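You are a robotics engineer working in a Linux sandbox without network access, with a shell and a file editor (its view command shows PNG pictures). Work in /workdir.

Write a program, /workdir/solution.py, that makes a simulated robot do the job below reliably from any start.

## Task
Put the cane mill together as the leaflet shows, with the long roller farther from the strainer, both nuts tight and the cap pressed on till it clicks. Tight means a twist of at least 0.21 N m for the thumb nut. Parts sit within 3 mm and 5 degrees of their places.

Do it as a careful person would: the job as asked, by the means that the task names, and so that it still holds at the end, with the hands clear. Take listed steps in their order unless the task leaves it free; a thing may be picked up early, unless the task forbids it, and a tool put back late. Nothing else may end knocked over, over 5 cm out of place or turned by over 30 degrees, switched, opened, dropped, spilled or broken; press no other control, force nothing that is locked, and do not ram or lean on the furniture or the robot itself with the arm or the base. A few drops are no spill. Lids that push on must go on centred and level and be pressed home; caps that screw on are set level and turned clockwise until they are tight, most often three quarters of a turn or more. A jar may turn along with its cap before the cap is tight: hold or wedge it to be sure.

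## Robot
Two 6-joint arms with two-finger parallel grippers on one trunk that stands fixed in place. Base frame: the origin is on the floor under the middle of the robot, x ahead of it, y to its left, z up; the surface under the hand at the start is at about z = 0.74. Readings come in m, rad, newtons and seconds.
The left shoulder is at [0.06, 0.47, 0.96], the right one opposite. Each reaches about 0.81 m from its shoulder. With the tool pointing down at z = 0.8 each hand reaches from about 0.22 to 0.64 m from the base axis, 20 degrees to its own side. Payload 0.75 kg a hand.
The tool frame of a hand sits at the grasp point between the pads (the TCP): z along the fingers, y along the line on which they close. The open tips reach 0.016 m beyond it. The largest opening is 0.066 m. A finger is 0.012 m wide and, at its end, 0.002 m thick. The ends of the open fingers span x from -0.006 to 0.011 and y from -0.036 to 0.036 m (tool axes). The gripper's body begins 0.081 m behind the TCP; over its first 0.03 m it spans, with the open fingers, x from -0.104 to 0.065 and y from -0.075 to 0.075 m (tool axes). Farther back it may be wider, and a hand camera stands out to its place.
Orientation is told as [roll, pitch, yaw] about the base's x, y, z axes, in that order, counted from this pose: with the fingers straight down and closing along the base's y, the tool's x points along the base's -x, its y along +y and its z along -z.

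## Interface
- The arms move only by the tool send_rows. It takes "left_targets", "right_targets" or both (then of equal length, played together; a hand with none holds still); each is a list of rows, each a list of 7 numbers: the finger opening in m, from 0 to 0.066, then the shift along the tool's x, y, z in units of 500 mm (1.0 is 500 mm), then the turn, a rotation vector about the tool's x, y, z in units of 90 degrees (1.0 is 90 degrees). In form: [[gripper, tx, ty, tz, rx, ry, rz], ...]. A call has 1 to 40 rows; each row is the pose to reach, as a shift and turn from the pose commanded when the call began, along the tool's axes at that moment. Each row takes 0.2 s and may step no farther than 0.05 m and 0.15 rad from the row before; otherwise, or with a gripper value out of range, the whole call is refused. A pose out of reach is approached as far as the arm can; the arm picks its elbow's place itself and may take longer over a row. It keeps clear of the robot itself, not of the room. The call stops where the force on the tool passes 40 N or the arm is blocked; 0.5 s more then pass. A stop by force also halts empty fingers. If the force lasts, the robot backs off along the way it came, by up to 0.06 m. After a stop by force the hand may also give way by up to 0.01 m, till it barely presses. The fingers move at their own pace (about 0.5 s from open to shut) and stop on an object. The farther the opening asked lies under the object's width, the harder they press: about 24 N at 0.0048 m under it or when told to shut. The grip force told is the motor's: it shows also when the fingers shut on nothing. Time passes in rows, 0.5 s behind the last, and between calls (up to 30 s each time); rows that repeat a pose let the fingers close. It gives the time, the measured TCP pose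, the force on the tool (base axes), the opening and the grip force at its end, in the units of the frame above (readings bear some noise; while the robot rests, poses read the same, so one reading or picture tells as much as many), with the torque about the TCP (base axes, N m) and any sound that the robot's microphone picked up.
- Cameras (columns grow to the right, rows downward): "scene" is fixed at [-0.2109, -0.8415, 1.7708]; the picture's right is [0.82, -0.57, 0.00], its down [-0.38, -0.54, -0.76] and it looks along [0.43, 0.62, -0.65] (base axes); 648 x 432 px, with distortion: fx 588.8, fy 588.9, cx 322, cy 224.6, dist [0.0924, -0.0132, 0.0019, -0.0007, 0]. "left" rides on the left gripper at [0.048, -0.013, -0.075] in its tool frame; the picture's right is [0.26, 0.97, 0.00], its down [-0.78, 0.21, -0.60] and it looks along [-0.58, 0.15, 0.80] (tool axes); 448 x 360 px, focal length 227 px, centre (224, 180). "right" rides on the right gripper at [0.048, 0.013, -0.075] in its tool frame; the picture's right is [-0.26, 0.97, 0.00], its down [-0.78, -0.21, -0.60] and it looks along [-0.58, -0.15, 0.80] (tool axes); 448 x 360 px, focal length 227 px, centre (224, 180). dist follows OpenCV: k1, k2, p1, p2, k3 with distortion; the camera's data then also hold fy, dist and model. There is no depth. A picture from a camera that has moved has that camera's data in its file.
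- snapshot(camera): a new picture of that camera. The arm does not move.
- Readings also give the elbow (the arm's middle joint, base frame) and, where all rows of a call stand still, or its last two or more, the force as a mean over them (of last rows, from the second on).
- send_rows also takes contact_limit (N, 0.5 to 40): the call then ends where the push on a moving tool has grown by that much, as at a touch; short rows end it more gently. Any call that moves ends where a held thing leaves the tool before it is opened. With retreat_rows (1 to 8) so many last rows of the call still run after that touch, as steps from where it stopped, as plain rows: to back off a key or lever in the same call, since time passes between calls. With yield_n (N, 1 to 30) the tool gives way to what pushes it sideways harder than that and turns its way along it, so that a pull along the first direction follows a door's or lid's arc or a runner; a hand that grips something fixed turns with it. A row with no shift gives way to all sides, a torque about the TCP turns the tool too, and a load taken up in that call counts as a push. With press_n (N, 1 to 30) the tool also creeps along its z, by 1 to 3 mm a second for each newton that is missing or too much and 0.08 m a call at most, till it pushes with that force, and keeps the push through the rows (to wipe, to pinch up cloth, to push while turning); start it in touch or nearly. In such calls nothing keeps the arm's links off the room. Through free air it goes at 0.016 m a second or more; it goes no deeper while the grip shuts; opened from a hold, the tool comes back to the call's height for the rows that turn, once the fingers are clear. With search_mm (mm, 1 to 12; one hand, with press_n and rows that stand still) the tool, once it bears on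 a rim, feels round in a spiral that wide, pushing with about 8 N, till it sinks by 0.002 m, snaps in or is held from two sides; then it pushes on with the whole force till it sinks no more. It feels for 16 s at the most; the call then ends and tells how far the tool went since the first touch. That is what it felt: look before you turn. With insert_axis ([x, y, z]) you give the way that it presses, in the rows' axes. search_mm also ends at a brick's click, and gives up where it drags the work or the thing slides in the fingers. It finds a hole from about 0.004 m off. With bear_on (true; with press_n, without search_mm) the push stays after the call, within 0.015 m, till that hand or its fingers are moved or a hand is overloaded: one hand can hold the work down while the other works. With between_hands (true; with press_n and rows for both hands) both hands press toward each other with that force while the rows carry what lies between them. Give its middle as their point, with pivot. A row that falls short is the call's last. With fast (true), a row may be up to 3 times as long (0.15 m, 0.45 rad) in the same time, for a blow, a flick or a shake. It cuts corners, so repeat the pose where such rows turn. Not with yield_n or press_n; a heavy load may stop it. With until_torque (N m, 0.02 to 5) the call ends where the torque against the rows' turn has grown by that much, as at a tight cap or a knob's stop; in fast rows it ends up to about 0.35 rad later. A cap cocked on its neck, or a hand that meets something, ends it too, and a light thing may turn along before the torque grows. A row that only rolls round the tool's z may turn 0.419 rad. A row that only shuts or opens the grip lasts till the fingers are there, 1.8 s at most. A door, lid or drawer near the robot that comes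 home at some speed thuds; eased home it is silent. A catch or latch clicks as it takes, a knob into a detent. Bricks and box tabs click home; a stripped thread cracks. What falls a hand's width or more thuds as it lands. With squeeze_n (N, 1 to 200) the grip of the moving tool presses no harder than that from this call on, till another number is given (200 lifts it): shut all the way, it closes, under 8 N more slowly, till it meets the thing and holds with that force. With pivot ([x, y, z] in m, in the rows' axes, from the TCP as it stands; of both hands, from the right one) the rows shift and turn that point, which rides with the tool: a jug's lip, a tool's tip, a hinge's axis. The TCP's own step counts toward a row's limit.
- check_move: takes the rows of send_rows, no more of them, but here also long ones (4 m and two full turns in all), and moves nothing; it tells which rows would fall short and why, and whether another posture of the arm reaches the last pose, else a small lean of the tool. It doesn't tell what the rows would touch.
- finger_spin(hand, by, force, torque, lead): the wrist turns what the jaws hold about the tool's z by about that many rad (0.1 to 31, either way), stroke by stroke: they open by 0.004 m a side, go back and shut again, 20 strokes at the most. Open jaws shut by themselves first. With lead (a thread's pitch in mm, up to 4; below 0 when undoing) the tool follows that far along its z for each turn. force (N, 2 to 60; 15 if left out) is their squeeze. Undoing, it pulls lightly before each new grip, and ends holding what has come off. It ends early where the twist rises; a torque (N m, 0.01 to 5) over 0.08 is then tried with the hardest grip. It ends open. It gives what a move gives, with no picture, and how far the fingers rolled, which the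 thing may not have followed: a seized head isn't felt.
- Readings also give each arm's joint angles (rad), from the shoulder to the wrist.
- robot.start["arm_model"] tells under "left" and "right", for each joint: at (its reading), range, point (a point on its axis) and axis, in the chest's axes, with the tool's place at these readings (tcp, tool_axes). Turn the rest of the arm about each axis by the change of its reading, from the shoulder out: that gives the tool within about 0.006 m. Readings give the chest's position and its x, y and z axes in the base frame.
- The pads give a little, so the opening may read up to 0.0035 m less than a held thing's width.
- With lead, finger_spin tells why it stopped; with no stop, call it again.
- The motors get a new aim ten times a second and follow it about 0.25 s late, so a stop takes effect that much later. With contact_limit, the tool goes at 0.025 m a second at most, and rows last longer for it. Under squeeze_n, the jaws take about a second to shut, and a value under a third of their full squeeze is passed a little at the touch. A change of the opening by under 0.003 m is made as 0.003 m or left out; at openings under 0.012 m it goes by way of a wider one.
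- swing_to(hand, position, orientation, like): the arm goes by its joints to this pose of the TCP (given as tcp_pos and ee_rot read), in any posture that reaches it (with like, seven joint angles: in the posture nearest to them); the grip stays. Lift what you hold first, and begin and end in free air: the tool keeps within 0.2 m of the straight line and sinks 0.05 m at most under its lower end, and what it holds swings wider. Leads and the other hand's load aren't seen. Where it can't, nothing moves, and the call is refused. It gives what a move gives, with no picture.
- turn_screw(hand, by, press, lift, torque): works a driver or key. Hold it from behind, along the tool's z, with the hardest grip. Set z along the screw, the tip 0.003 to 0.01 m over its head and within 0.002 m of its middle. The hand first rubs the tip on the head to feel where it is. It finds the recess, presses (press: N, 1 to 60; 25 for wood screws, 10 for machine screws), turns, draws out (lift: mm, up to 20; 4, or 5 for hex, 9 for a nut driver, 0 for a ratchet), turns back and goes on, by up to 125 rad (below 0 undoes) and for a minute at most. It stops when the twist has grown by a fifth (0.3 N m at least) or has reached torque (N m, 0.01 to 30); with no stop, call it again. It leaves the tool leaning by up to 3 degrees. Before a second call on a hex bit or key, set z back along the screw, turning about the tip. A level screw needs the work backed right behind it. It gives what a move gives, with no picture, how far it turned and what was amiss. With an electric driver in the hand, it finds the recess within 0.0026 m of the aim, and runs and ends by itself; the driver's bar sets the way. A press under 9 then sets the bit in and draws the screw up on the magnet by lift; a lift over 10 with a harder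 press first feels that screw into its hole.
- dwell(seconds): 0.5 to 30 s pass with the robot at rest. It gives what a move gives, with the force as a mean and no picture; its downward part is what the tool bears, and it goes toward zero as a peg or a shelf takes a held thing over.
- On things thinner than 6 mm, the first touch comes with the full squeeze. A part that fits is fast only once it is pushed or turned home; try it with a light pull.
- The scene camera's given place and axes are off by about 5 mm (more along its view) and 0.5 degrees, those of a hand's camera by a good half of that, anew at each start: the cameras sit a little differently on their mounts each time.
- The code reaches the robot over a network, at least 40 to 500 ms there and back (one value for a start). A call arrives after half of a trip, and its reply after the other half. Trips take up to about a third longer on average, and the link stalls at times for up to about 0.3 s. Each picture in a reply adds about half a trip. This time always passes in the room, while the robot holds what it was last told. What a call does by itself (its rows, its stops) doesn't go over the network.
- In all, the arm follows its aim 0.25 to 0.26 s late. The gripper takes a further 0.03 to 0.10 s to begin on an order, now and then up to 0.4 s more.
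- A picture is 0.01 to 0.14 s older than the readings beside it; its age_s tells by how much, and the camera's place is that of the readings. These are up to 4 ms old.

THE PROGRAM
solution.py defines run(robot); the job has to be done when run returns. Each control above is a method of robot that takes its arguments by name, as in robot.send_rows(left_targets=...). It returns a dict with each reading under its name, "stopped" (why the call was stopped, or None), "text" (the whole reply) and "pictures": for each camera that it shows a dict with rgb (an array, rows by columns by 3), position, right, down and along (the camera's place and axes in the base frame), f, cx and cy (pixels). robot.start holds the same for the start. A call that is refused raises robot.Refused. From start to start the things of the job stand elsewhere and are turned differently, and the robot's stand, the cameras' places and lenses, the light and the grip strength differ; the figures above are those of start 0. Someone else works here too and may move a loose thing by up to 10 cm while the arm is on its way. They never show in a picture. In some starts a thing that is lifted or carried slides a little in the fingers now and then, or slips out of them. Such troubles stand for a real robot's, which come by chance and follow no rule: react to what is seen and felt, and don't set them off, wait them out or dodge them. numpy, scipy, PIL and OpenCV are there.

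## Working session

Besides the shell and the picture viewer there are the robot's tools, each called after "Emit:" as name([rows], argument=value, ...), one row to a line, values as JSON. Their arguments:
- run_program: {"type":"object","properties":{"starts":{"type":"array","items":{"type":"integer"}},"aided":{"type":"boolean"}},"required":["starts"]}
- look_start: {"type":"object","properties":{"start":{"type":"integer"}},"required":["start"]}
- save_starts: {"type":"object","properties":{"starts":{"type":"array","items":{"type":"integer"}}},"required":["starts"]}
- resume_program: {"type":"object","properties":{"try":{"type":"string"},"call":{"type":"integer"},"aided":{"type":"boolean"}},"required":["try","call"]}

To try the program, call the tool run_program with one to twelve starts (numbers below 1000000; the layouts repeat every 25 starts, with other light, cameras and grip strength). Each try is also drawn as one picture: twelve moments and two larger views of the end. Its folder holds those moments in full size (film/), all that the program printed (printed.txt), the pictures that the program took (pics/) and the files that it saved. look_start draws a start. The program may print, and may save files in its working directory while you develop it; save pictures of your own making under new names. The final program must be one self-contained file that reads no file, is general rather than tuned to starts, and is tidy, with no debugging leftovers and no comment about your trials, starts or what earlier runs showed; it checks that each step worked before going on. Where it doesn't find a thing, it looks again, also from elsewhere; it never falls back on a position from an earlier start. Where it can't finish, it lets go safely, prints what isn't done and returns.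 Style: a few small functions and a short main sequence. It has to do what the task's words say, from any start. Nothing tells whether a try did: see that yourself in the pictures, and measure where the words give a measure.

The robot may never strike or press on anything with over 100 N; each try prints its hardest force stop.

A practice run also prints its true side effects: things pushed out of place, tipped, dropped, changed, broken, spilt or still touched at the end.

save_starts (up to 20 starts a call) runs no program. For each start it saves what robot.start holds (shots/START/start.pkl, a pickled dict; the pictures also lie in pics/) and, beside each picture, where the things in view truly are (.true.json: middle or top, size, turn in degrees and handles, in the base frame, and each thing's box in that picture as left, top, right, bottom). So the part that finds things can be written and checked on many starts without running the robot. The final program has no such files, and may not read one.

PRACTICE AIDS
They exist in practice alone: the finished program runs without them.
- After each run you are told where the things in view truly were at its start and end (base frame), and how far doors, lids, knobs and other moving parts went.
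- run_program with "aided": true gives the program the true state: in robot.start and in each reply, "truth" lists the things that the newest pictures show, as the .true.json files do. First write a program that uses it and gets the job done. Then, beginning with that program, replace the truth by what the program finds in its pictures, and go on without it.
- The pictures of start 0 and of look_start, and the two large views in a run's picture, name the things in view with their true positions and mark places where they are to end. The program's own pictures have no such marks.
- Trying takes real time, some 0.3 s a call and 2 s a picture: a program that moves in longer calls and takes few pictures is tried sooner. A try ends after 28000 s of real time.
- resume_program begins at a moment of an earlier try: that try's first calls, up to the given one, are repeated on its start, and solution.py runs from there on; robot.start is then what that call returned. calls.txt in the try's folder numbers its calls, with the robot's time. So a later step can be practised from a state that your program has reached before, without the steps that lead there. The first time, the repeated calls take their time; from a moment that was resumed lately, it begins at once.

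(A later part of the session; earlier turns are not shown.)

```bash
cd /workdir; cat src/k_hold.py src/m_steps.py src/n_nuts.py
```

```text
# ---------------------------------------------------------------- a part in the fingers

ROLLER_WEIGHT = 6.0
LEEWAY = {"bridge": (0.004, 0.003), "guide": (0.008, 0.008), "gear": (0.008, 0.015), "crank": (0.008, 0.015)}
PROBES = np.r_[[[0, 0]] * 2, 1.3 * polygon(5)[[0, 2, 4, 1, 3]], 2.6 * polygon(7, 0.4)[[0, 3, 6, 2, 5, 1, 4]]][:7] * MM


def take(cell, part, plan):
    """Comes down on a part, looking twice on the way, and shuts the fingers on it."""
    arm, planned = plan.arm, part.pose @ plan.tool

    def grasp():
        T = part.pose @ plan.tool
        if part.kind not in SYMMETRY:
            T = part.pose @ pose(yaw=yaw_of(inverse(part.pose) @ planned @ inverse(plan.tool))) @ plan.tool
        return T

    height = max(0.045, edge_points(part.shape)[:, 2].max() + 0.03 - planned[2, 3])
    while height > 0.03 and arm.ease(arm.backward(raised(planned, height))) < 0.1:
        height -= 0.01
    cell.use(arm)
    cell.travel(arm, moved(raised(planned, height), -0.004 * arm.outward(planned)), cell.terrain())
    cell.sight_part(arm.look(), part, [0.01, 0.01, 0.004, 0.008, 0.008, 0.08], 30)
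    arm.glide(raised(grasp(), 0.012), plan.grip.opening)
    cell.sight_part(arm.look(), part, [0.003, 0.003, 0.003, 0.008, 0.008, 0.03], 6)
    for _ in range(3):
        arm.nudge(grasp())
        if np.linalg.norm(difference(arm.tool @ pose(PAD), grasp() @ pose(PAD))[:3]) < 0.002:
            break
    P(' grasp err', mm(difference(arm.tool, grasp())))  # dbg
    arm.grip(0, 4)
    if abs(arm.width - plan.grip.width) > 0.004:
        raise Setback(f"the fingers missed the {part.kind}")
    return Hold(cell, arm, part, plan.grip)


class Hold:
    """A part in the fingers. Its goal is given in the world as this arm sees it."""

    def __init__(self, cell, arm, part, grip):
        self.cell, self.arm, self.part, self.grip = cell, arm, part, grip
        self.pose, self.goal = inverse(arm.tool) @ part.pose, part.pose
        arm.burden = ROLLER_WEIGHT * ("roller" in part.kind)

    @property
    def shape(self):
        return SHAPES[self.part.kind].at(self.pose)

    @property
    def error(self):
        return difference(self.arm.tool @ self.pose, self.goal)

    def tool_for(self, height):
        return raised(self.goal, height) @ inverse(self.pose)

    def look(self):
        """Takes a picture and finds in it how the part now sits in the fingers."""
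        view, shape = self.arm.look(), SHAPES[self.part.kind]
        camera, view.camera = view.camera, self.arm.mount
        T, found, _ = fit(shape, self.pose, [view], [0.002, 0.0015, 0.002, 0.02, 0.04, 0.02], search=5, reaches=(4, 3, 2))
        if found < 0.55:
            swings = [pose(PAD, about(1, angle)) @ pose(-PAD) @ self.pose for angle in np.arange(-0.48, 0.5, 0.08)]
            wide = max((fit(shape, guess, [view], [0.004, 0.001, 0.004, 0.02, 0.06, 0.02], search=12, reaches=(6, 4, 3, 2)) for guess in swings),
                       key=lambda result: result[1])
            P('  wide %.2f -> %.2f' % (found, wide[1]))  # dbg
            T, found, _ = wide if wide[1] > found + 0.05 else (T, found, _)
        d = difference(T, self.pose)  # dbg
        if found < .55 or np.abs(d[:3]).max() > .001 or np.abs(d[3:]).max() > .02: P(' hand', mm(d), 'f %.2f' % found, 'w', mm(self.arm.width))  # dbg
        note('hand', self.arm, view, self.part.kind, T, found, self.cell)  # dbg
        self.pose, view.camera = T, camera
        return view

    def lift(self):
        self.arm.glide(raised(self.arm.tool, 0.03))
        self.look()

    def choose_goal(self, goals, drop, rise):
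        tools = raised(np.array(goals), drop) @ inverse(self.pose)
        merit = merits(self.arm, self.cell.terrain(self.part), tools, self.grip.opening, rise - drop, 3)
        P(' goal merit %.2f' % merit.max())  # dbg
        if merit.max() < -0.2:
            raise Setback(f"the {self.part.kind} cannot be set in as it is held")
        self.goal = goals[merit.argmax()]

    def hover(self, height):
        """Carries the part to over its goal, at least this high, and as high as it takes to keep well clear."""
        terrain, balls = self.cell.terrain(self.part), np.r_[gripper_balls(self.arm.width), load_balls(self.shape)]
        heights = height + np.arange(0, 0.1, 0.004)
        tools = np.array([self.tool_for(h) for h in heights])
        scores = np.minimum(terrain.clearance(tools, balls), 0.02) - 0.05 * heights - np.maximum(-self.arm.ease(self.arm.backward(tools)), 0)
        T = tools[scores.argmax()]
        self.cell.travel(self.arm, moved(T, -0.004 * self.arm.outward(T)), terrain, self.shape)

    def step(self, height, probe=(0, 0), free=True):
        T = moved(self.tool_for(height), [*probe, 0])
        self.arm.nudge(T, self.pose[:3, 3], LEEWAY.get(self.part.kind, (0.008, 0.05)), free=free)

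    def centre(self, height, probe=(0, 0), tries=7):
        """Comes down to a height in ever shorter steps, till the part is right over its goal."""
        log = []  # dbg
        for count in range(tries):
            error = self.error
            off = np.linalg.norm(error[:2] - probe) + abs(error[5]) * 0.09 * (self.part.kind == "bridge")
            if off < 0.0005 + 0.00005 * count and height - 0.0015 < error[2] < height + 0.002:
                break
            self.step(max(height, 0.6 * height + 0.4 * error[2] - 0.0005), probe)
            log.append(mm(self.error[:3]).tolist())  # dbg
        P(' centre', log, mm(self.error[3:]))  # dbg

    def sink(self, height, probe=(0, 0)):
        """Lowers the part to a height, with a wiggle if it catches. Tells whether it got there."""
        self.step(height - 0.0025, probe, free=False)
        log = [mm(self.error[:3]).tolist()]  # dbg
        for size in (0.0012, 0.0022):
            if self.error[2] > height:
                self.arm.wiggle(size, self.pose[:3, 3])
                log.append(mm(self.error[:3]).tolist())  # dbg
        P(' sink', mm(height), log, mm(self.error[3:]))  # dbg
        return self.error[2] <= height

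    def release(self):
        self.arm.grip(self.grip.opening - 0.002)
        self.arm.burden = 0.0
        self.arm.relax()


# ---------------------------------------------------------------- putting parts in their seats

class Seat:
    """A part's place in the mill, the heights over it at which the part may catch, the height to let go at (mm),
    and the roller whose shaft it goes over."""

    def __init__(self, kind, place, gates, drop=3.5, shaft=None):
        self.kind, self.place, self.gates, self.drop = kind, pose(np.array(place) * MM), np.array(gates) * MM, drop * MM
        self.rise, self.shaft = self.gates[0] + 0.012, shaft


LONG, SHORT = "long roller", "short roller"
SEATS = ([Seat("bush", (0, y, 47), [11], 9) for y in (SEAT_Y, -SEAT_Y)] + [Seat("strainer", (-46.2, -71.9, 31.7), [12])]
         + [Seat(SHORT, (0, -SEAT_Y, 50.3), [16.5]), Seat(LONG, (0, SEAT_Y, 50.3), [16.5])]
         + [Seat("guide", (-51, 0, 43.6), [15]), Seat("bridge", (0, 0, 136), [70, 25])]
         + [Seat("bush", (0, SEAT_Y, 135.9), [70, 59], 15, LONG), Seat("bush", (0, -SEAT_Y, 135.9), [42], 15, SHORT)]
         + [Seat("nut", (0, y, 146.6), [14], 10) for y in (POST_Y, -POST_Y)]
         + [Seat("gear", (0, SEAT_Y, 155), [50.5, 40], 5, LONG), Seat("gear", (0, -SEAT_Y, 155), [22.6], 5, SHORT)]
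         + [Seat("crank", (0, SEAT_Y, 177), [28.5, 18], 5, LONG), Seat("cap", (0, SEAT_Y, 194), [11.5], 8, LONG)])
KEYED = ("gear", "crank")


class Insertion:
    """Brings a held part into its seat, by where the hand's camera sees the mill."""

    def __init__(self, hold, seat, seen=None):
        self.hold, self.cell, self.seat, self.blind = hold, hold.cell, seat, seen is not None and seat.kind == "bridge"
        self.place = inverse(self.cell.mill) @ hold.goal
        self.seen = self.cell.mill if seen is None else seen
        hold.goal = self.seen @ self.place

    def look(self):
        hold = self.hold
        view = hold.look()
        cover = hold.shape.at(hold.arm.tool)
        self.seen = self.cell.sight_mill(view, self.seen, cover, 0.05 if self.blind else 1)
        hold.goal = self.seen @ self.place
        if self.seat.shaft:
            shaft = self.cell.sight_turn(view, self.cell.seated(self.seat.shaft)[0], self.seen, cover)
            turn = wrap(yaw_of(inverse(hold.goal) @ shaft), np.pi / 2) * (self.seat.kind in KEYED)
            self.place = self.place @ pose(yaw=turn)
            hold.goal = self.seen @ self.place
            hold.goal[:2, 3] = apply(shaft, [0, 0, 0.13])[:2]
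        P(' mill', mm(difference(self.seen, self.cell.mill))[:3], 'f %.2f' % self.cell.found, 'ERR', mm(self.hold.error))  # dbg

    def approach(self):
        hold, gate = self.hold, self.seat.gates[0]
        hold.hover(gate + 0.012)
        self.look()
        if hold.error[2] > gate + 0.035:
            hold.step(hold.error[2] - 0.008)
        hold.step(min(hold.error[2] - 0.002, gate + 0.009))
        self.look()

    def thread(self, gate):
        hold = self.hold
        for count, probe in enumerate(PROBES):
            if count:
                hold.arm.relax()
                hold.step(gate + 0.005, probe)
                self.look()
            hold.centre(gate + 0.002, probe, 4 if gate == self.seat.gates[0] else 3)
            truth(hold.part, hold.goal)  # dbg
            if hold.sink(max(gate - 0.003, self.seat.drop), probe):
                return
        raise Setback(f"the {self.seat.kind} does not go in")

    def mesh(self, other):
        """Turns the held gear, and its roller with it, till its teeth stand over the other gear's gaps."""
        hold, roller = self.hold, self.cell.seated(self.seat.shaft)[0]
        hold.sink(0.016)
        self.cell.sight_turn(hold.look(), other, self.seen, hold.shape.at(hold.arm.tool))
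        turn = wrap(np.pi / 12 - yaw_of(inverse(self.cell.mill) @ other.pose) - yaw_of(self.place), np.pi / 6)
        P(' mesh %.1f' % np.degrees(turn))  # dbg
        self.place, roller.pose = self.place @ pose(yaw=turn), roller.pose @ pose(yaw=turn)
        hold.goal = hold.goal @ pose(yaw=turn + np.clip(turn, -0.07, 0.07))
        hold.arm.glide(hold.tool_for(0.014))
        hold.goal = hold.goal @ pose(yaw=-np.clip(turn, -0.07, 0.07))

    def finish(self):
        hold = self.hold
        for height in np.linspace(hold.error[2], self.seat.drop, 1 + int(np.ceil(max(hold.error[2] - self.seat.drop, 0) / 0.009)))[1:]:
            hold.sink(height)
        hold.look(); P(' bias', mm((hold.error[:3]) @ about(2, yaw_of(hold.arm.tool @ pose(rotation=FINGERS_DOWN)))))  # dbg
        hold.release()
        hold.part.pose, hold.part.seated = self.cell.mill @ self.place, True


def inspect(cell, arm, part, seen):
    """Rises off a seated part and measures how far it is from its place."""
    arm.follow(arm.column(arm.q)[1:3], max(arm.opening, 0.03))
    view = arm.look()
    seen = cell.sight_mill(view, seen, part.shape, without=part)
    place = seen @ inverse(cell.mill) @ part.pose
    T, found, _ = fit(SHAPES[part.kind], place, [view], [0.0007, 0.0007, 0.004, 0.04, 0.04, 0.1], cell.assembly(part).at(seen), search=6)
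    note('placed', arm, view, part.kind, T, found, cell)  # dbg
    P(' placed', mm(difference(T, place)), 'f %.2f %.2f' % (cell.found, found)); truth(part)  # dbg
    part.pose = part.pose @ pose(yaw=yaw_of(inverse(place) @ T))
    return difference(T, place), found


def press(arm, point, opening, force, sways):
    """Sets the fingertips down on a point and leans on it."""
    axes = arm.tool[:3, :3]
    corners = np.array([[8.6, 0, 16], [-1.2, 0, 16]]) * MM
    weights = np.exp(-(corners - corners.mean(0)) @ axes[2] / 0.001)
    tip = weights @ corners / weights.sum()
    T, ahead = pose(point - axes @ tip, axes), unit(np.cross(axes[:, 1], UP))
    ahead *= np.sign(ahead @ arm.outward(T))
    arm.glide(raised(T, 0.018))
    arm.nudge(raised(T, 0.011), tip, opening=opening)
    arm.nudge(raised(T, 0.007), tip)
    arm.nudge(raised(T, 0.002), tip)
    err = lambda A: mm((apply(A, tip) - point) @ np.c_[ahead, np.cross(UP, ahead), UP]); before = err(arm.tool)  # dbg
    pressed = arm.lean(force, tip, [ahead * sway for sway in sways])
    P(' leant', before, err(pressed))  # dbg
    return apply(pressed, tip)[2] - point[2]


# ---------------------------------------------------------------- turning the nuts down

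LEAD, THREAD, NUT_OPENING = 1.25 * MM / (2 * np.pi), 7.5 * MM, 0.042
STROKE_STEP, FIRM_TWIST, TIGHT_TWIST = 0.1, 0.3, 0.42
STROKE_TILTS = (0, 15, 22, 30, 38, 45)  # dbg


def longest_run(flags):
    bounds = np.flatnonzero(np.diff(np.r_[0, flags, 0])).reshape(-1, 2)
    return slice(*max(bounds, key=np.diff, default=(0, 0)))


def plan_stroke(cell, nut):
    """The arm that can make the longest clockwise stroke round a nut, and its tool poses in the nut's frame."""
    terrain, choices = cell.terrain(nut), []
    for arm, tilt in itertools.product(cell.arms, np.radians(STROKE_TILTS)):
        x, y, _ = arm.outward(nut.pose) @ nut.pose[:3, :3]
        pad, height = PAD * [tilt > 0, 1, 1], 0.0055 + 0.005 * (np.cos(tilt) + np.sin(tilt))
        tools = np.array([pose(height * UP - axes @ pad, axes) for axes in aimed(np.arctan2(y, x) - np.arange(-2.8, 2.8, STROKE_STEP), tilt)])
        stroke = tools[longest_run(merits(arm, terrain, raised(nut.pose, 0.003) @ tools, NUT_OPENING, 0.01) > 0.15)]
        choices.append((len(stroke) - 6 * tilt, arm, stroke))
    return max(choices, key=lambda choice: choice[0])[1:]


class Tightening:
    """Turns a nut down its post: in long strokes while it is high, then in short steps, reading the twist."""

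    def __init__(self, cell, nut, height):
        self.arm, self.stroke = plan_stroke(cell, nut)
        self.height, self.at, self.last = height, len(self.stroke) // 2, len(self.stroke) - 1
        P(' stroke', self.arm.side, len(self.stroke), 'tilt %.0f' % np.degrees(np.pi - tilt_of(self.stroke[0])))  # dbg
        cell.use(self.arm)
        cell.travel(self.arm, raised(nut.pose, self.height + 0.025) @ self.stroke[self.at], cell.terrain())
        self.seen = cell.sight_mill(self.arm.look(), cell.mill)
        self.place = self.seen @ inverse(cell.mill) @ nut.pose
        self.arm.glide(self.tool_at(self.at), NUT_OPENING)

    def tool_at(self, index):
        return raised(self.place, max(self.height, 0)) @ self.stroke[index]

    def swing(self, end, **options):
        way = 1 if end > self.at else -1
        path, self.at = [self.arm.readings_for(self.tool_at(index)) for index in range(self.at, end + way, way)[1:]], end
        self.arm.follow(path, pace=0.95, **options)

    def let_go(self):
        self.arm.grip(NUT_OPENING, 1)
        self.arm.relax()

    def regrip(self):
        self.let_go()
        self.swing(0)
        for _ in range(3):
            if np.linalg.norm(difference(self.arm.tool @ pose(PAD), self.tool_at(0) @ pose(PAD))[:3]) < 0.0025:
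                break
            self.arm.nudge(self.tool_at(0), leeway=(0.008, 0.05))
        self.arm.grip(0, 1)
        if not 0.025 < self.arm.width < 0.033:
            raise Setback("the fingers missed the nut")

    def turn(self, steps):
        """Turns the nut by at most so many steps. Gives the twist (N m) at the end."""
        if self.at == self.last or self.arm.opening > 0:
            self.regrip()
        first, steps = self.at, min(steps, self.last - self.at)
        try:
            self.swing(first + steps, free=False, **({"until_torque": 0.2} if steps > 2 else {}))
            twist = self.arm.reply[self.arm.side + "_wrist_torque"][2]
        except Setback:
            self.at = int(np.argmax(np.sum(self.stroke[:, :3, :3] * (inverse(self.place) @ self.arm.tool)[:3, :3], (1, 2))))
            twist = FIRM_TWIST
            self.let_go()
        self.height -= (self.at - first) * STROKE_STEP * LEAD
        P(' turned', steps, mm(self.height), 'w', mm(self.arm.width), mm(difference(self.arm.tool, self.tool_at(self.at))[:3]), twist)  # dbg
        return twist

    def run(self):
        """Tells whether the nut got tight. Pads that slip over its lobes have twisted it as hard as they can."""
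        twists = np.zeros(1)
        while twists[-1] < TIGHT_TWIST and np.sum(twists[-14:] > FIRM_TWIST) < 6 and self.height > -0.002:
            free_run = int((self.height / LEAD - 1.8) / STROKE_STEP)
            twists = np.r_[twists, self.turn(1 if twists[-6:].max() > FIRM_TWIST - 0.04 else max(free_run, 2))]
        self.let_go()
        return self.height > -0.002
```

```bash
cd /workdir; cat dev/aid.py dev/x18.py dev/rec.py dev/world.py dev/sv.py dev/src.py build.py d.sh; ls dev
```

```text
def note(what, arm, v, kind, T, f, c):
    ROBOT.views.append(dict(what=what, call=ROBOT.n, side=arm.side, q=v.q, camera=v.camera, mount=arm.mount, errors=arm.errors, width=arm.width, kind=kind, T=T, f=f, picture=v.picture, mask=v.mask,
                            placed=[(p.kind, inverse(c.mill) @ p.pose) for p in c.parts if p.seated]))
def truth(part, near=None):
    T = [t for t in ROBOT.truth if NAMES.get(t['name']) == part.kind]
    if T:
        t = min(T, key=lambda t: np.linalg.norm(t['centre'] - (part.pose if near is None else near)[:3, 3])); P('  TRUTH', t['centre'], t['yaw'], t.get('tilt'), t['foot_top_z'])
def viewpoint(arm, target, distance, R):
    ray = unit(np.array([0, -0.3, 1]))
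    return pose(target - R @ (arm.mount[:3, 3] + arm.mount[:3, :3] @ ray * distance), R)
def learn(s):
    views = []; ter = s.terrain(); target = apply(s.mill, [0, 0, 0.05])
    for arm in s.arms: find_mount(arm, [ROBOT.start['pictures'][arm.side]]); s.park(arm)
    for arm in s.arms:
        mine = []; d = arm.outward(s.mill); az = np.arctan2(d[1], d[0])
        for dist, head, tilt, spin in ((.42, 0, .3, 0), (.3, .7, .25, .5), (.27, 0, .3, 1.0), (.26, 0, .45, 0), (.27, 0, .3, -1.0), (.3, -.7, .25, -.5), (.36, 0, .6, 0)):
            for extra in (0, .1, .2, .3, .4):
                T = viewpoint(arm, target, dist, aimed(az + head, tilt + extra) @ rot(UP * spin)); T = raised(T, max(0, .97 - T[2, 3]))
                if arm.ease(arm.backward(T)) > .4: break
            else: P('no view'); continue
            arm.follow([arm.readings_for(T)]); mine.append(arm.look())
        find_mount(arm, [v.picture for v in mine]); views += [(arm, v) for v in mine]; s.park(arm)
    for rd in range(3):
        S = []; F = []
        for arm, v in views:
            v.camera = arm.true_pose(v.q) @ arm.mount
            if rd == 0:
                tries = [fit(BASE, moved(s.mill, turn=v.camera[:3, 2] * a), [v], [.015] * 3 + [.04] * 3, search=28, reaches=(8, 6, 4, 2)) for a in (-.06, 0, .06)]
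                T, f, c = max(tries, key=lambda t: t[1])
            else: T, f, c = fit(BASE, s.mill, [v], [.005] * 3 + [.015] * 3, reaches=(5, 3, 2))
            S.append((arm, v.q, inverse(v.camera) @ T)); F.append(f)
        s.mill = calibrate(s.arms, S, s.mill)
    r = np.array([difference(a.true_pose(q) @ a.mount @ z @ MILL_MIDDLE, s.mill @ MILL_MIDDLE) for a, q, z in S])
    P('mill', mm(s.mill[:2, 3]), mm(yaw_of(s.mill)), 'res', mm(r.std(0)), 'found', np.round(np.mean(F), 2))
def begin(robot):
    c = Cell(robot); c.mill, parts, c.fixtures = from_truth(robot.start['truth']); c.parts = [Part(k, T) for k, T, _ in parts]
    c.fixtures.append(block(-36, 36, -85, 85, 0, 24).at(c.mill @ pose([.06, .275, 0]))); learn(c); return c
def fetch(c, seat, goals):
    k = seat.kind
    if k in KEYED: goals = turns_of(k, pose(goals[0][:3, 3], c.seated(seat.shaft)[0].pose[:3, :3]))
    for attempt in range(3):
        plan, part = max(((plan_carry(c.arms, c.terrain(p), k, p.pose, goals, seat.rise, seat.drop - .0025), p) for p in c.parts if p.kind == k and not p.seated), key=lambda t: t[0].score)
        arm = plan.arm; P('=====', SEATS.index(seat), k, arm.side, np.round(plan.info, 2), 'w', plan.grip.width); seen = None
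        if k == 'bridge':
            c.use(arm); c.travel(arm, raised(plan.goal @ plan.tool, seat.gates[0]), c.terrain()); seen = c.sight_mill(arm.look(), c.mill); P(' rehearsed', mm(difference(seen, c.mill)), c.found)
        try: hold = take(c, part, plan)
        except Setback as e:
            P('setback', e); t = min((t for t in from_truth(ROBOT.truth)[1] if t[0] == k), key=lambda t: np.linalg.norm(t[1][:3, 3] - part.pose[:3, 3])); part.pose = t[1]
            arm.glide(raised(arm.tool, .01), OPEN); continue
        hold.lift(); hold.choose_goal(goals, seat.drop - .0025, seat.rise); return Insertion(hold, seat, seen)
def experiment(robot):
    global STROKE_TILTS
    st = resumed(); c = st['c']; part = st['part']; arm = c.arms[1]
    arm.read(robot.start); arm.relax(); arm.grip(.042, 1); arm.follow(arm.column(arm.q)[1:3])
    STROKE_TILTS = (38,)
    t = Tightening(c, part, .0); t.stroke = t.stroke[max(t.at - 11, 0):t.at + 11]; t.at = min(t.at, 11); t.last = len(t.stroke) - 1
    w = t.turn
    def turn(n): r = w(n); truth(part); return r
    t.turn = turn
    P('tight', t.run()); inspect(c, t.arm, part, t.seen)
    for r in (LONG, SHORT):
        p = c.seated(r)[0]; P(r, np.degrees(yaw_of(p.pose))); tt = [t for t in ROBOT.truth if t['name'] == r][0]; p.pose = pose(p.pose[:3, 3], yaw=np.radians(tt['yaw'] + 6))
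    for i in range(11, 15):
        checkpoint('step', c=c, i=i); seat = SEATS[i]; k = seat.kind
        job = fetch(c, seat, turns_of(k, c.mill @ seat.place)); job.approach(); arm, part = job.hold.arm, job.hold.part
        checkpoint('over', c=c, i=i, job=job)
        for gate in seat.gates: job.thread(gate)
        if i == 12: job.mesh(c.seated('gear')[0])
        job.finish(); truth(part)
        if k == 'cap':
            checkpoint('cap', c=c, i=i, job=job); press(arm, apply(job.hold.goal, [0, 0, .021]), .003, 10, []); truth(part)
        inspect(c, arm, part, job.seen)
    checkpoint('step', c=c, i=15)
import pickle, time, traceback, os
np.set_printoptions(precision=1, suppress=True, linewidth=200)
class Recorder:
    def __init__(s, robot):
        s.robot, s.start, s.Refused = robot, robot.start, robot.Refused; s.first = 0
        s.log = [('start', {}, s.slim(robot.start))]; s.truth = robot.start.get('truth', []); s.last = robot.start; s.views = []
    @property
    def n(s): return s.first + len(s.log) - 1
    def slim(s, r):
        d = {a: b for a, b in r.items() if a != 'pictures'}
        d['pictures'] = {c: {a: b for a, b in p.items() if a != 'rgb'} for c, p in r['pictures'].items()}
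        return d
    def __getattr__(s, n):
        def call(**k):
            r = getattr(s.robot, n)(**k)
            s.log.append((n, k, s.slim(r))); s.truth = r.get('truth', s.truth)
            if 'left_tcp_pos' in r: s.last = r
            return r
        return call
    def save(s):
        pickle.dump(s.log, open('log.pkl', 'wb')); pickle.dump(s.views, open('views.pkl', 'wb'))
class Dump(pickle.Pickler):
    def persistent_id(s, o):
        if isinstance(o, Recorder): return ('robot',)
        if isinstance(o, type) and globals().get(o.__name__) is o: return ('class', o.__name__)
        if isinstance(o, Grip): return next(('grip', k, g.index(o)) for k, g in GRIPS.items() if o in g)
class Undump(pickle.Unpickler):
    def persistent_load(s, p): return ROBOT if p[0] == 'robot' else globals()[p[1]] if p[0] == 'class' else GRIPS[p[1]][p[2]]
def checkpoint(label, **state):
    Dump(open(f'ck_{ROBOT.n}.pkl', 'wb')).dump(state); P('#ck', label)
def resumed():
    if 'arm_model' in ROBOT.start and ROBOT.start.get('time_s', 1) == 0: return None
    d, n, *at = open('/workdir/dev/resume.txt').read().split(); ROBOT.first = int(at[0] if at else n)
    return Undump(open(f'/workdir/runs/{d}/ck_{n}.pkl', 'rb')).load()
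def P(*a): print(ROBOT.n, *a, file=open('dbg.txt', 'a'))
def extra(r): return [l for l in r['text'].split('\n') if not l.startswith(('left_', 'right_', 'left joints', 'right joints', 'truth', 'chest', 'time', 'stops so'))] or ''
def mm(d): return np.round(np.asarray(d) * 1e3, 1)
def run(robot):
    global ROBOT
    ROBOT = r = Recorder(robot); t = time.time(); c = time.process_time()
    try: experiment(r)
    except Exception: print(traceback.format_exc()[-500:]); P(traceback.format_exc())
    r.save(); print('calls', r.n, 'real s', round(time.time() - t), 'cpu', round(time.process_time() - c))
NAMES={'bronze bush':'bush','juice strainer':'strainer','feed guide':'guide','long roller':'long roller','short roller':'short roller','mill gear':'gear','mill bridge':'bridge','mill crank':'crank','thumb nut':'nut','shaft cap':'cap'}
MIDDLE={'bush':(0,0,9.5),'strainer':(0,0,20),'guide':(2,0,40),'long roller':(0,0,77.5),'short roller':(0,0,63.7),'gear':(0,0,11),'bridge':(0,0,5),'crank':(52.5,0,29),'nut':(0,0,8),'cap':(0,0,8.5)}
def from_truth(T):
    parts=[];mill=None;others=[]
    for t in T:
        c=np.array(t['centre']); a=np.radians(t['yaw']); k=NAMES.get(t['name'])
        if 'base' in t['name']: mill=pose([c[0]+.018,c[1],TABLE_Z])
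        elif k is None:
            s=np.array(t['size'])*500; others.append(block(-s[0],s[0],-s[1],s[1],-s[2],s[2]).at(pose(c,yaw=a)))
        else:
            R=rot(UP*(a+(np.pi/2 if k in('guide','bridge') else 0)))
            P=pose(c-R@np.array(MIDDLE[k])*MM,R)
            if t.get('tilt',0)<3: P[2,3]=TABLE_Z if abs(P[2,3]-TABLE_Z)<.003 else P[2,3]
            parts.append([k,P,t])
    return mill,parts,others
STEPS=[('bush',0,SEAT_Y,47),('bush',0,-SEAT_Y,47),('strainer',-46.2,-71.9,31.7),('long roller',0,SEAT_Y,50.3),('short roller',0,-SEAT_Y,50.3),('guide',-51,0,43.6),('bridge',0,0,136),
 ('bush',0,SEAT_Y,135.9),('bush',0,-SEAT_Y,135.9),('nut',0,POST_Y,146.6),('nut',0,-POST_Y,146.6),('gear',0,SEAT_Y,157),('gear',0,-SEAT_Y,157),('crank',0,SEAT_Y,178),('cap',0,SEAT_Y,195)]
exec(open('/workdir/dev/src.py').read()); exec(open('/workdir/dev/world.py').read()); exec(open('/workdir/dev/cal.py').read().split('np.set_printoptions(precision=2,suppress=True,linewidth=200)')[1])
def load_survey(s):
    d=pickle.load(open(glob.glob(f'/workdir/runs/*_start{s}/survey.pkl')[-1],'rb'))
    for o in d['views']: o['picture']['rgb']=cv2.imdecode(o['picture']['rgb'],1)
    return d
class FakeArm(Linkage): pass
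def mkview(arm,o):
    v=View(o['picture'],arm.mount); v.mask=finger_mask(v,o['width']); v.picture,v.q,v.arm=o['picture'],o['q'],arm; v.camera=arm.true_pose(v.q)@arm.mount; v.what=o['what']; v.file='x'; return v
def calibrated(s):
    d=load_survey(s); arms=[FakeArm(d['start'],h) for h in('left','right')]; views=[]
    for a in arms:
        mine=[o for o in d['views'] if o['side']==a.side]; find_mount(a,[o['picture'] for o in mine]); views+=[mkview(a,o) for o in mine]
    mill,parts,others=from_truth(d['truth'])
    try: e,mill=pickle.load(open(f'/tmp/cal{s}.pkl','rb')); arms[0].errors,arms[1].errors=e
    except FileNotFoundError:
      for rd in range(3):
        S=[]
        for v in views:
            if v.what!='mill': continue
            v.camera=v.arm.true_pose(v.q)@v.arm.mount
            if rd==0: T,f,c=max([fit(BASE,moved(mill,turn=v.camera[:3,2]*a),[v],[.015]*3+[.04]*3,search=28,reaches=(8,6,4,2)) for a in(-.06,0,.06)],key=lambda t:t[1])
            else: T,f,c=fit(BASE,mill,[v],[.005]*3+[.015]*3)
            S.append((v.arm,v.q,inverse(v.camera)@T))
        mill=calibrate(arms,S,mill)
      pickle.dump(([a.errors for a in arms],mill),open(f'/tmp/cal{s}.pkl','wb'))
    for v in views: v.camera=v.arm.true_pose(v.q)@v.arm.mount
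    return d,arms,views,mill,parts,others
STARTS=[0,1,2,3,4,5,11,12,18,19,21,24]
import glob,sys,pickle,time,json
sys.path.insert(0,'/workdir/dev')
for f in sorted(glob.glob('/workdir/src/*.py')): exec(compile(open(f).read(),f,'exec'))
np.set_printoptions(precision=2,suppress=True,linewidth=200)
import sys,glob
args=[a for a in sys.argv[1:] if a!='--final']
text=''.join(open(f).read() for f in sorted(glob.glob('/workdir/src/*.py')))
if '--final' in sys.argv: text=''.join(l for l in text.splitlines(True) if not l.rstrip().endswith('# dbg'))
for n in args: text+='\n\n'+open(f'/workdir/dev/{n}.py').read()
compile(text,'solution.py','exec')
open('/workdir/solution.py','w').write(text)
#!/bin/bash
f=$(ls -d runs/*start${1:-*} | tail -1); echo $f; cut -c1-${3:-300} $f/dbg.txt | grep -v " see \|grasp err" | tail -${2:-40}
aid.py
an1.py
an2.py
an3.py
an4.py
an5.py
ba.py
cal.py
cal0.py
cal2.py
cal3.py
calib.pkl
camtrue.pkl
cbase.py
cbase2.py
cell0.py
cell1.py
cfing.py
cfing2.py
cgrip.py
cgrip2.py
close.py
close2.py
closeups.pkl
cparts.py
cparts2.py
fine.py
fine2.py
fm.py
fm2.py
gba.py
gba_state.pkl
goalside.py
layouts.py
lean1.py
lying.py
med.pkl
mont.py
parts.tpl
path.py
play.py
pp.pkl
pp_new.pkl
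rec.py
resume.txt
slips.py
src.py
stiff.py
sv.py
t1.py
t2.py
t3.py
t4.py
theta.json
tilt.py
tpl.py
tplan.py
vw.py
world.py
x10.py
x11.py
x12.py
x13.py
x14.py
x15.py
x16.py
x17.py
x18.py
x19.py
x2.py
x20.py
x3.py
x4.py
x5.py
x6.py
x7.py
x8.py
x9.py
xlib.py
```

```bash
cd /workdir; cat dev/x20.py dev/t4.py dev/layouts.py dev/cal.py; cat dev/tplan.py; nproc; free -m
```

```text
ROUND = [(0.25, -0.15, 0), (0.25, -0.15, -55), (0.38, 0.05, -68), (0.38, 0.05, -42), (0.38, 0.05, -14), (0.38, 0.05, 10), (0.5, 0.25, -2), (0.5, 0.25, -26), (0.5, 0.25, -50)]
def posture(arm, reach, tilt, heading):
    heading = np.radians(heading) * np.sign(arm.shoulder[1])
    return arm.readings_for(pose(arm.shoulder * [1, 1, 0] + about(2, heading) @ [reach, 0, 1.03], aimed(heading, tilt)))
def experiment(robot):
    c = Cell(robot); out = []; mill = None; alltruth = []
    def snap(arm, what):
        v = arm.look(); out.append(dict(what=what, side=arm.side, q=v.q, picture=v.picture, width=arm.width)); alltruth.extend(ROBOT.truth)
    for arm in c.arms: find_mount(arm, [ROBOT.start['pictures'][arm.side]]); arm.follow([posture(arm, *ROUND[0])])
    for arm in c.arms:
        for p in ROUND: arm.follow([posture(arm, *p)]); snap(arm, 'round')
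        mill = from_truth(alltruth)[0]
        target = apply(mill, [0, 0, 0.05]); d = arm.outward(mill); az = np.arctan2(d[1], d[0])
        for dist, head, tilt, spin in ((.42, 0, .3, 0), (.3, .7, .25, .5), (.27, 0, .3, 1.0), (.26, 0, .45, 0), (.27, 0, .3, -1.0), (.3, -.7, .25, -.5), (.36, 0, .6, 0)):
            for extra in (0, .1, .2, .3, .4):
                T = viewpoint(arm, target, dist, aimed(az + head, tilt + extra) @ rot(UP * spin)); T = raised(T, max(0, .97 - T[2, 3]))
                if arm.ease(arm.backward(T)) > .4: break
            else: P('no view'); continue
            arm.follow([arm.readings_for(T)]); snap(arm, 'mill')
        arm.follow([posture(arm, *ROUND[0])])
    for o in out: o['picture'] = {**o['picture'], 'rgb': cv2.imencode('.png', o['picture']['rgb'])[1]}
    T = {(t['name'], tuple(t['centre'])): t for t in alltruth}
    pickle.dump(dict(start=robot.start, views=out, truth=list(T.values())), open('survey.pkl', 'wb'))
exec(open('/workdir/dev/sv.py').read())
ims=[]; show=sys.argv[1].split(',')
for s in map(int,sys.argv[2:]):
    d,arms,views,mill,parts,others=calibrated(s); t0=time.time()
    V=Volume(views,.16); known=[BASE.at(mill)]; V.explain(known[0],'steel')
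    fam=[(np.eye(3),np.radians(np.arange(-30,31,2)))]
    sc,T=V.search(LEAFLET_FOOT,'steel',fam,Terrain(known),1)[0]; L=[t for t in d['truth'] if t['name']=='leaflet']
    out=['##',s,'leaflet',round(sc,2),L and (apply(T,[.096,0,0])[:2]-L[0]['centre'][:2])*1e3]
    V.table=V.table[Terrain([LEAFLET.at(T)]).heights(V.table)<TABLE_Z+.001]
    sc,T=V.search(HOLDER,'bronze',attitudes(HOLDER,[0],period=np.pi),Terrain(known),1)[0]; L=[t for t in d['truth'] if t['name']=='roller holder']
    out+=['holder',round(sc,2),(T[:2,3]-L[0]['centre'][:2])*1e3]; known.append(HOLDER.at(T)); V.explain(known[-1],'bronze')
    for k in ['bridge','crank','gear','gear','bush','bush','bush','bush','cap','strainer','nut','nut','short roller','short roller','guide']:
        oth=sum(known[1:],known[0]); T,f=find_part(V,k,Terrain(known),oth)
        def err(T):
            return min(np.linalg.norm(apply(T,np.array(MIDDLE[kk])*MM)-t['centre']) for kk,_,t in parts if kk[-5:]==k[-5:])*1e3
        out+=['%s %.2f/%.0f'%(k[:2],f,err(T))+(' t%.0f'%np.degrees(tilt_of(T)) if tilt_of(T)>.05 else '')]
        if k[:2] in show: ims+=[draw(v,[SHAPES[k].at(T)],2.5,300,oth) for v in best_views(views,T,3)]
        known.append(SHAPES[k].at(T)); V.explain(known[-1],PAINT.get(k,'steel'))
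    print(*out,'%.0fs'%(time.time()-t0))
if ims: sheet(ims,6,'/workdir/v/%s.png'%show[-1])
import sys; sys.path.insert(0,'/workdir')
from lay2 import *
def layout(s):
    T=things(s)
    if s+25<40:
        for t in things(s+25):
            if not any(u['name']==t['name'] and np.linalg.norm(np.subtract(u['centre'],t['centre']))<.01 for u in T): T.append(t)
    return T
if __name__=='__main__':
  for s in range(25):
    T=layout(s); b=[t for t in T if 'base' in t['name']]
    L=np.array([.06,.47]);R=np.array([.06,-.47])
    d=lambda p:(np.linalg.norm(p[:2]-L),np.linalg.norm(p[:2]-R))
    far=[(t['name'].split()[-1][:5],'%.2f/%.2f'%d(np.array(t['centre']))) for t in T if min(d(np.array(t['centre'])))>.62 and 'base' not in t['name'] and 'leaf' not in t['name']]
    m=np.array(b[0]['centre'][:2])+[.018,0] if b else np.zeros(2)
    print(s,m.round(2),'L %.2f R %.2f'%d(m),len(T),far)
import sys,json,glob,pickle,time
sys.path.insert(0,'/workdir/dev')
for f in ['a_geom','b_shape','d_fit']: exec(open(f'/workdir/src/{f}.py').read())
from scipy.optimize import least_squares
np.set_printoptions(precision=2,suppress=True,linewidth=200)
def camT(p): return pose(p['position'],Rotation.from_matrix(np.array([p['right'],p['down'],p['along']]).T).as_matrix())
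def load(f,openmask=True):
    p=json.load(open(f[:-4]+'.json')); p['rgb']=cv2.imread(f)[...,::-1].copy()
    m=np.zeros(p['rgb'].shape[:2],np.uint8)
    if 'scene' not in f and openmask:
        polys=[np.array([[0,110],[155,108],[156,140],[45,360],[0,360]]),np.array([[448,222],[300,142],[280,168],[312,360],[448,360]])]
        if 'right' in f: polys=[np.c_[447-q[:,0],q[:,1]] for q in polys]
        cv2.fillPoly(m,polys,1)
    v=View(p,camT(p),m>0); v.file=f; return v
def draw(v,shapes,scale=2,crop=None,others=None,gam=1):
    a=cv2.resize((255*(v.rgb[...,::-1]/255.)**gam).astype(np.uint8),None,fx=scale,fy=scale,interpolation=cv2.INTER_CUBIC); U=[]
    for s in shapes:
        P,_,_=outline(s,v,others,spacing=2); u=(v.project(P)+.5)*scale-.5; U.append(u)
        for x,y in u: cv2.circle(a,(int(x*16),int(y*16)),12,(255,0,255),-1,cv2.LINE_AA,4)
    if crop:
        U=np.concatenate(U); c=((U.min(0)+U.max(0))/2) if len(U) else np.array([0,0]); a=cv2.getRectSubPix(a,(crop,crop),(int(c[0]),int(c[1])))
    a=a[::-1,::-1].copy() if 'scene' not in getattr(v,'file','') else a
    cv2.putText(a,getattr(v,'file','')[-13:-4],(3,12),0,.4,(0,0,255)); return a
def sheet(ims,cols,out='/workdir/v/a.png'):
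    h=max(a.shape[0] for a in ims);w=max(a.shape[1] for a in ims)
    S=np.zeros((h*((len(ims)+cols-1)//cols),w*cols,3),np.uint8)
    for i,a in enumerate(ims): S[i//cols*h:i//cols*h+a.shape[0],i%cols*w:i%cols*w+a.shape[1]]=a
    cv2.imwrite(out,S)
def shapefit(make,P,free,items,doubt,rounds=3,reach=2):
    """items: list of [view,T,guess]"""
    doubt=np.array(doubt)
    for rd in range(rounds):
        S=make(**P); dS=[(make(**{**P,k:P[k]+.05}).edges-S.edges)/.05 for k in free]
        H=np.eye(len(free))*1.0; g=np.zeros(len(free)); Q=[]
        for it in items:
            v,T,G=it; T,f,c=fit(S,T,[v],doubt,reaches=(reach+1,reach)); it[1]=T; Q.append(f)
            ST=S.at(T); pts,n,e=outline(ST,v,spacing=2)
            if len(pts)<10: continue
            pl,w=edge_peaks(v,v.project(pts),n,reach); lk=w*np.exp(-.5*(pl/(.5*reach))**2); b=lk.argmax(1); i=np.arange(len(b)); r=pl[i,b]; w=lk[i,b]
            J=np.einsum('ni,nij->nj',n,pixel_jacobian(v,pts,T[:3,3]))
            t=(np.linalg.norm(pts-ST.edges[e,0],axis=1)/np.linalg.norm(ST.edges[e,1]-ST.edges[e,0],axis=1))[:,None]
            K=np.array([np.sum(J[:,:3]*((d[e,0]*(1-t)+d[e,1]*t)@T[:3,:3].T),1) for d in dS]).T
            Pr=np.diag(1/doubt**2)*2; A=J.T*w@J+Pr; B=J.T*w@K; gj=J.T*w@r+Pr@difference(G,T)
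            H+=K.T*w@K-B.T@np.linalg.solve(A,B); g+=K.T*w@r-B.T@np.linalg.solve(A,gj)
        d=np.linalg.solve(H,g)
        for k,x in zip(free,d): P[k]=round(float(P[k]+1.3*x),2)
    print(P,'found',np.round(np.mean(Q),3))
    return P
exec(open('/workdir/dev/src.py').read()); exec(open('/workdir/dev/world.py').read())
from layouts import layout
for s in map(int,sys.argv[1:]):
    st=pickle.load(open(f'/workdir/shots/{s}/start.pkl','rb')); arms=[Linkage(st,h) for h in('left','right')]
    mill,parts,others=from_truth(layout(s)); t=time.time()
    if mill is None: mill=pose([.52,0,TABLE_Z])
    if not any(o.edges[:,0,1].mean()>mill[1,3]+.1 for o in others): others.append(block(-36,36,-85,85,0,24).at(mill@pose([.06,.275,0])))
    done=[]; out=[]
    for k,x,y,z in STEPS:
        G=mill@pose(np.array([x,y,z])*MM); best=None
        for p in parts:
            if p[0]==k:
                ter=Terrain([BASE.at(mill)]+others+done+[SHAPES[u[0]].at(u[1]) for u in parts if u is not p and u[2]['tilt']<3])
                pl=plan_carry(arms,ter,k,p[1],turns_of(k,G),(RISE[k] if not(k=='bush' and z>100) else 78)*MM)
                if best is None or pl.score>best[0].score: best=pl,p
        if best is None: out.append(k[:3]+':?'); done.append(SHAPES[k].at(G)); continue
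        pl,p=best; parts=[u for u in parts if u is not p]; done.append(SHAPES[k].at(pl.goal if pl.arm else G))
        out.append(k[:3]+(':LY' if p[2]['tilt']>3 else ':XX' if pl.arm is None else ':%s%d/%.0f,%.0f'%(pl.arm.side[0],pl.info[2],pl.info[0]*9,pl.info[1]*9)))
    print(s,' '.join(out),'%.0fs'%(time.time()-t))
2
               total        used        free      shared  buff/cache   available
Mem:            3984         312        3707          13         176        3671
Swap:              0           0           0
```

View /workdir/start0/pics/000_scene.png

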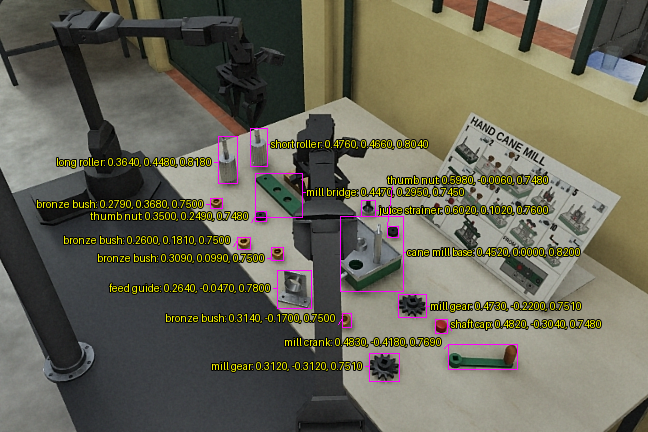

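```bash
cd /workdir; ls runs | tr '\n' ' '; ls runs/036_start6 runs/026* | head -40; cat dev/slips.py; python dev/slips.py 2>&1 | tail -40
```

```text
003_start0 004_start0 005_start0 006_start0 006_start1 006_start8 007_start0 008_start0 009_start0 010_start0 010_start1 011_start0 012_start0 013_start0 014_start0 014_start1 014_start2 015_start1 016_start0 016_start1 017_start0 017_start1 018_start1 019_start0 020_start0 021_start0 021_start1 021_start2 021_start3 021_start4 021_start6 021_start7 021_start8 022_start0 022_start6 023_start0 024_start0 025_start0 026_start0 026_start4 026_start6 027_start6 028_start6 029_start6 030_start6 031_start6 032_start6 033_start6 034_start4 035_start6 036_start6 037_start0 037_start1 037_start11 037_start12 037_start18 037_start19 037_start2 037_start21 037_start24 037_start3 037_start4 037_start5 runs/026_start0:
calls.txt
ck_36.pkl
ck_69.pkl
dbg.txt
film
film.png
log.pkl
pics
printed.txt
solution.py
views.pkl

runs/026_start4:
calls.txt
ck_36.pkl
ck_63.pkl
dbg.txt
film
film.png
log.pkl
pics
printed.txt
solution.py
views.pkl

runs/026_start6:
calls.txt
ck_104.pkl
ck_127.pkl
ck_154.pkl
ck_199.pkl
ck_230.pkl
ck_290.pkl
ck_36.pkl
ck_393.pkl
ck_476.pkl
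ck_69.pkl
dbg.txt
film
import pickle,glob
for f in sorted(glob.glob('runs/*/log.pkl')):
    try: L=pickle.load(open(f,'rb'))
    except Exception as e: continue
    grabs=0; held=False
    for i,(n,k,r) in enumerate(L):
        if n=='send_rows':
            side='left' if 'left_targets' in k else 'right'; rows=k[side+'_targets']
            h=rows[-1][0]==0
            if h and not held: grabs+=1; t0=r['time_s']
            held=h
            if r.get('stopped') and 'left the tool' in r['stopped']: print('   ',f,i,r['stopped'][:60],'grab',grabs,'after',round(r['time_s']-t0,1),r[side+'_tcp_pos'],len(rows))
    print(f,grabs,end='; ')
runs/004_start0/log.pkl 0; runs/005_start0/log.pkl 0; runs/006_start0/log.pkl 2; runs/006_start1/log.pkl 0; runs/006_start8/log.pkl 0; runs/007_start0/log.pkl 3;     runs/008_start0/log.pkl 64 stopped in row 8 (left hand): the held thing left the tool;  grab 2 after 5.1 [0.3222, 0.1022, 0.8621] 29
runs/008_start0/log.pkl 2; runs/009_start0/log.pkl 6; runs/010_start0/log.pkl 0; runs/010_start1/log.pkl 0; runs/011_start0/log.pkl 4; runs/012_start0/log.pkl 1; runs/013_start0/log.pkl 1; runs/014_start0/log.pkl 2; runs/014_start1/log.pkl 2; runs/014_start2/log.pkl 2; runs/015_start1/log.pkl 15; runs/016_start0/log.pkl 1; runs/016_start1/log.pkl 1; runs/017_start0/log.pkl 4; runs/017_start1/log.pkl 5;     runs/018_start1/log.pkl 10 stopped in row 7 (left hand): the held thing left the tool;  grab 1 after 16.4 [0.5389, 0.2309, 0.9118] 23
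runs/018_start1/log.pkl 1; runs/019_start0/log.pkl 1;     runs/020_start0/log.pkl 48 stopped in row 8 (left hand): the held thing left the tool;  grab 1 after 154.8 [0.5369, 0.6475, 0.7946] 9
runs/020_start0/log.pkl 1; runs/021_start0/log.pkl 0; runs/021_start1/log.pkl 0; runs/021_start2/log.pkl 0; runs/021_start3/log.pkl 0; runs/021_start4/log.pkl 0; runs/021_start6/log.pkl 0; runs/021_start7/log.pkl 0; runs/021_start8/log.pkl 0; runs/022_start0/log.pkl 4;     runs/022_start6/log.pkl 69 stopped in row 22 (left hand): the held thing left the tool; grab 2 after 8.0 [0.4684, -0.0335, 0.8815] 25
runs/022_start6/log.pkl 2; runs/023_start0/log.pkl 4; runs/024_start0/log.pkl 1; runs/025_start0/log.pkl 1;     runs/026_start0/log.pkl 84 stopped in row 9 (left hand): the held thing left the tool;  grab 2 after 18.7 [0.4684, -0.0186, 0.8646] 13
runs/026_start0/log.pkl 2; runs/026_start4/log.pkl 4; runs/026_start6/log.pkl 9; runs/027_start6/log.pkl 1; runs/028_start6/log.pkl 1; runs/029_start6/log.pkl 0; runs/030_start6/log.pkl 6; runs/031_start6/log.pkl 2; runs/032_start6/log.pkl 1;     runs/033_start6/log.pkl 154 stopped in row 25 (right hand): the held thing left the tool grab 28 after 5.8 [0.4687, -0.0832, 0.9245] 32
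    runs/033_start6/log.pkl 179 stopped in row 30 (right hand): the held thing left the tool grab 32 after 8.1 [0.4715, -0.0841, 0.9276] 32
runs/033_start6/log.pkl 34; runs/034_start4/log.pkl 0; runs/035_start6/log.pkl 3; runs/036_start6/log.pkl 3; runs/037_start0/log.pkl 0; runs/037_start1/log.pkl 0; runs/037_start11/log.pkl 0; runs/037_start12/log.pkl 0; runs/037_start18/log.pkl 0; runs/037_start19/log.pkl 0; runs/037_start2/log.pkl 0; runs/037_start21/log.pkl 0; runs/037_start24/log.pkl 0; runs/037_start3/log.pkl 0; runs/037_start4/log.pkl 0; runs/037_start5/log.pkl 0; 
```

```bash
cd /workdir; for d in runs/0{26,27,33,34,35,36}_start*; do echo $d $(wc -l < $d/calls.txt) $(tail -1 $d/calls.txt | cut -c1-80) $(tail -1 $d/printed.txt | cut -c1-100); done; grep -h "=====" runs/0{26,33,34,35,36}_start*/dbg.txt | head -40; head -5 runs/036_start6/calls.txt
```

```text
runs/026_start0 84 84 205.7 s send_rows calls 84 real s 171 cpu 7
runs/026_start4 95 95 198.3 s send_rows calls 95 real s 153 cpu 7
runs/026_start6 476 476 1243.0 s snapshot calls 476 real s 1957 cpu 28
runs/027_start6 500 500 1292.5 s snapshot calls 500 real s 75 cpu 2
runs/033_start6 761 761 2122.8 s snapshot calls 761 real s 1465 cpu 5
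runs/034_start4 30 30 8.1 s check_move calls 30 real s 8 cpu 0
runs/035_start6 700 700 1881.3 s send_rows calls 700 real s 212 cpu 1
runs/036_start6 777 777 2048.7 s snapshot calls 777 real s 322 cpu 5
36 ===== 0 bush right [ 1.   0.9 28. ] w 0.0315
69 ===== 1 bush left [ 1.   0.9 28. ] w 0.0315
36 ===== 0 bush right [ 1.  1. 28.] w 0.0315
63 ===== 1 bush left [ 1.   0.9 28. ] w 0.0315
75 ===== 1 bush left [ 1.   0.9 28. ] w 0.0315
85 ===== 1 bush left [ 1.   0.9 28. ] w 0.0315
36 ===== 0 bush right [ 1.   0.9 28. ] w 0.0315
69 ===== 1 bush left [ 1.   0.9 28. ] w 0.0315
104 ===== 2 strainer right [ 1.  1. 10.] w 0.012
127 ===== 3 short roller left [ 1.  1. 28.] w 0.0475
154 ===== 4 long roller left [ 1.  1. 20.] w 0.0156
199 ===== 5 guide left [ 1.  1. 70.] w 0.052000000000000005
205 ===== 5 guide left [ 1.  1. 70.] w 0.052000000000000005
230 ===== 6 bridge left [ 0.   0.8 28. ] w 0.048
290 ===== 7 bush left [ 1.   0.9 20. ] w 0.0315
393 ===== 8 bush right [ 1.   0.9 20. ] w 0.0315
564 ===== 10 nut right [ 1.  1. 10.] w 0.03
718 ===== 11 gear right [ 1.  1. 35.] w 0.026000000000000002
749 ===== 12 gear right [ 1.  1. 20.] w 0.026000000000000002
    arm = plan.arm; P('=====', SEATS.index(seat), k, arm.side, np.round(plan.info, 2), 'w', plan.grip.width); seen = None
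1 4.8 s send_rows
2 6.5 s send_rows
3 12.2 s send_rows
4 13.8 s send_rows
5 17.1 s send_rows
```

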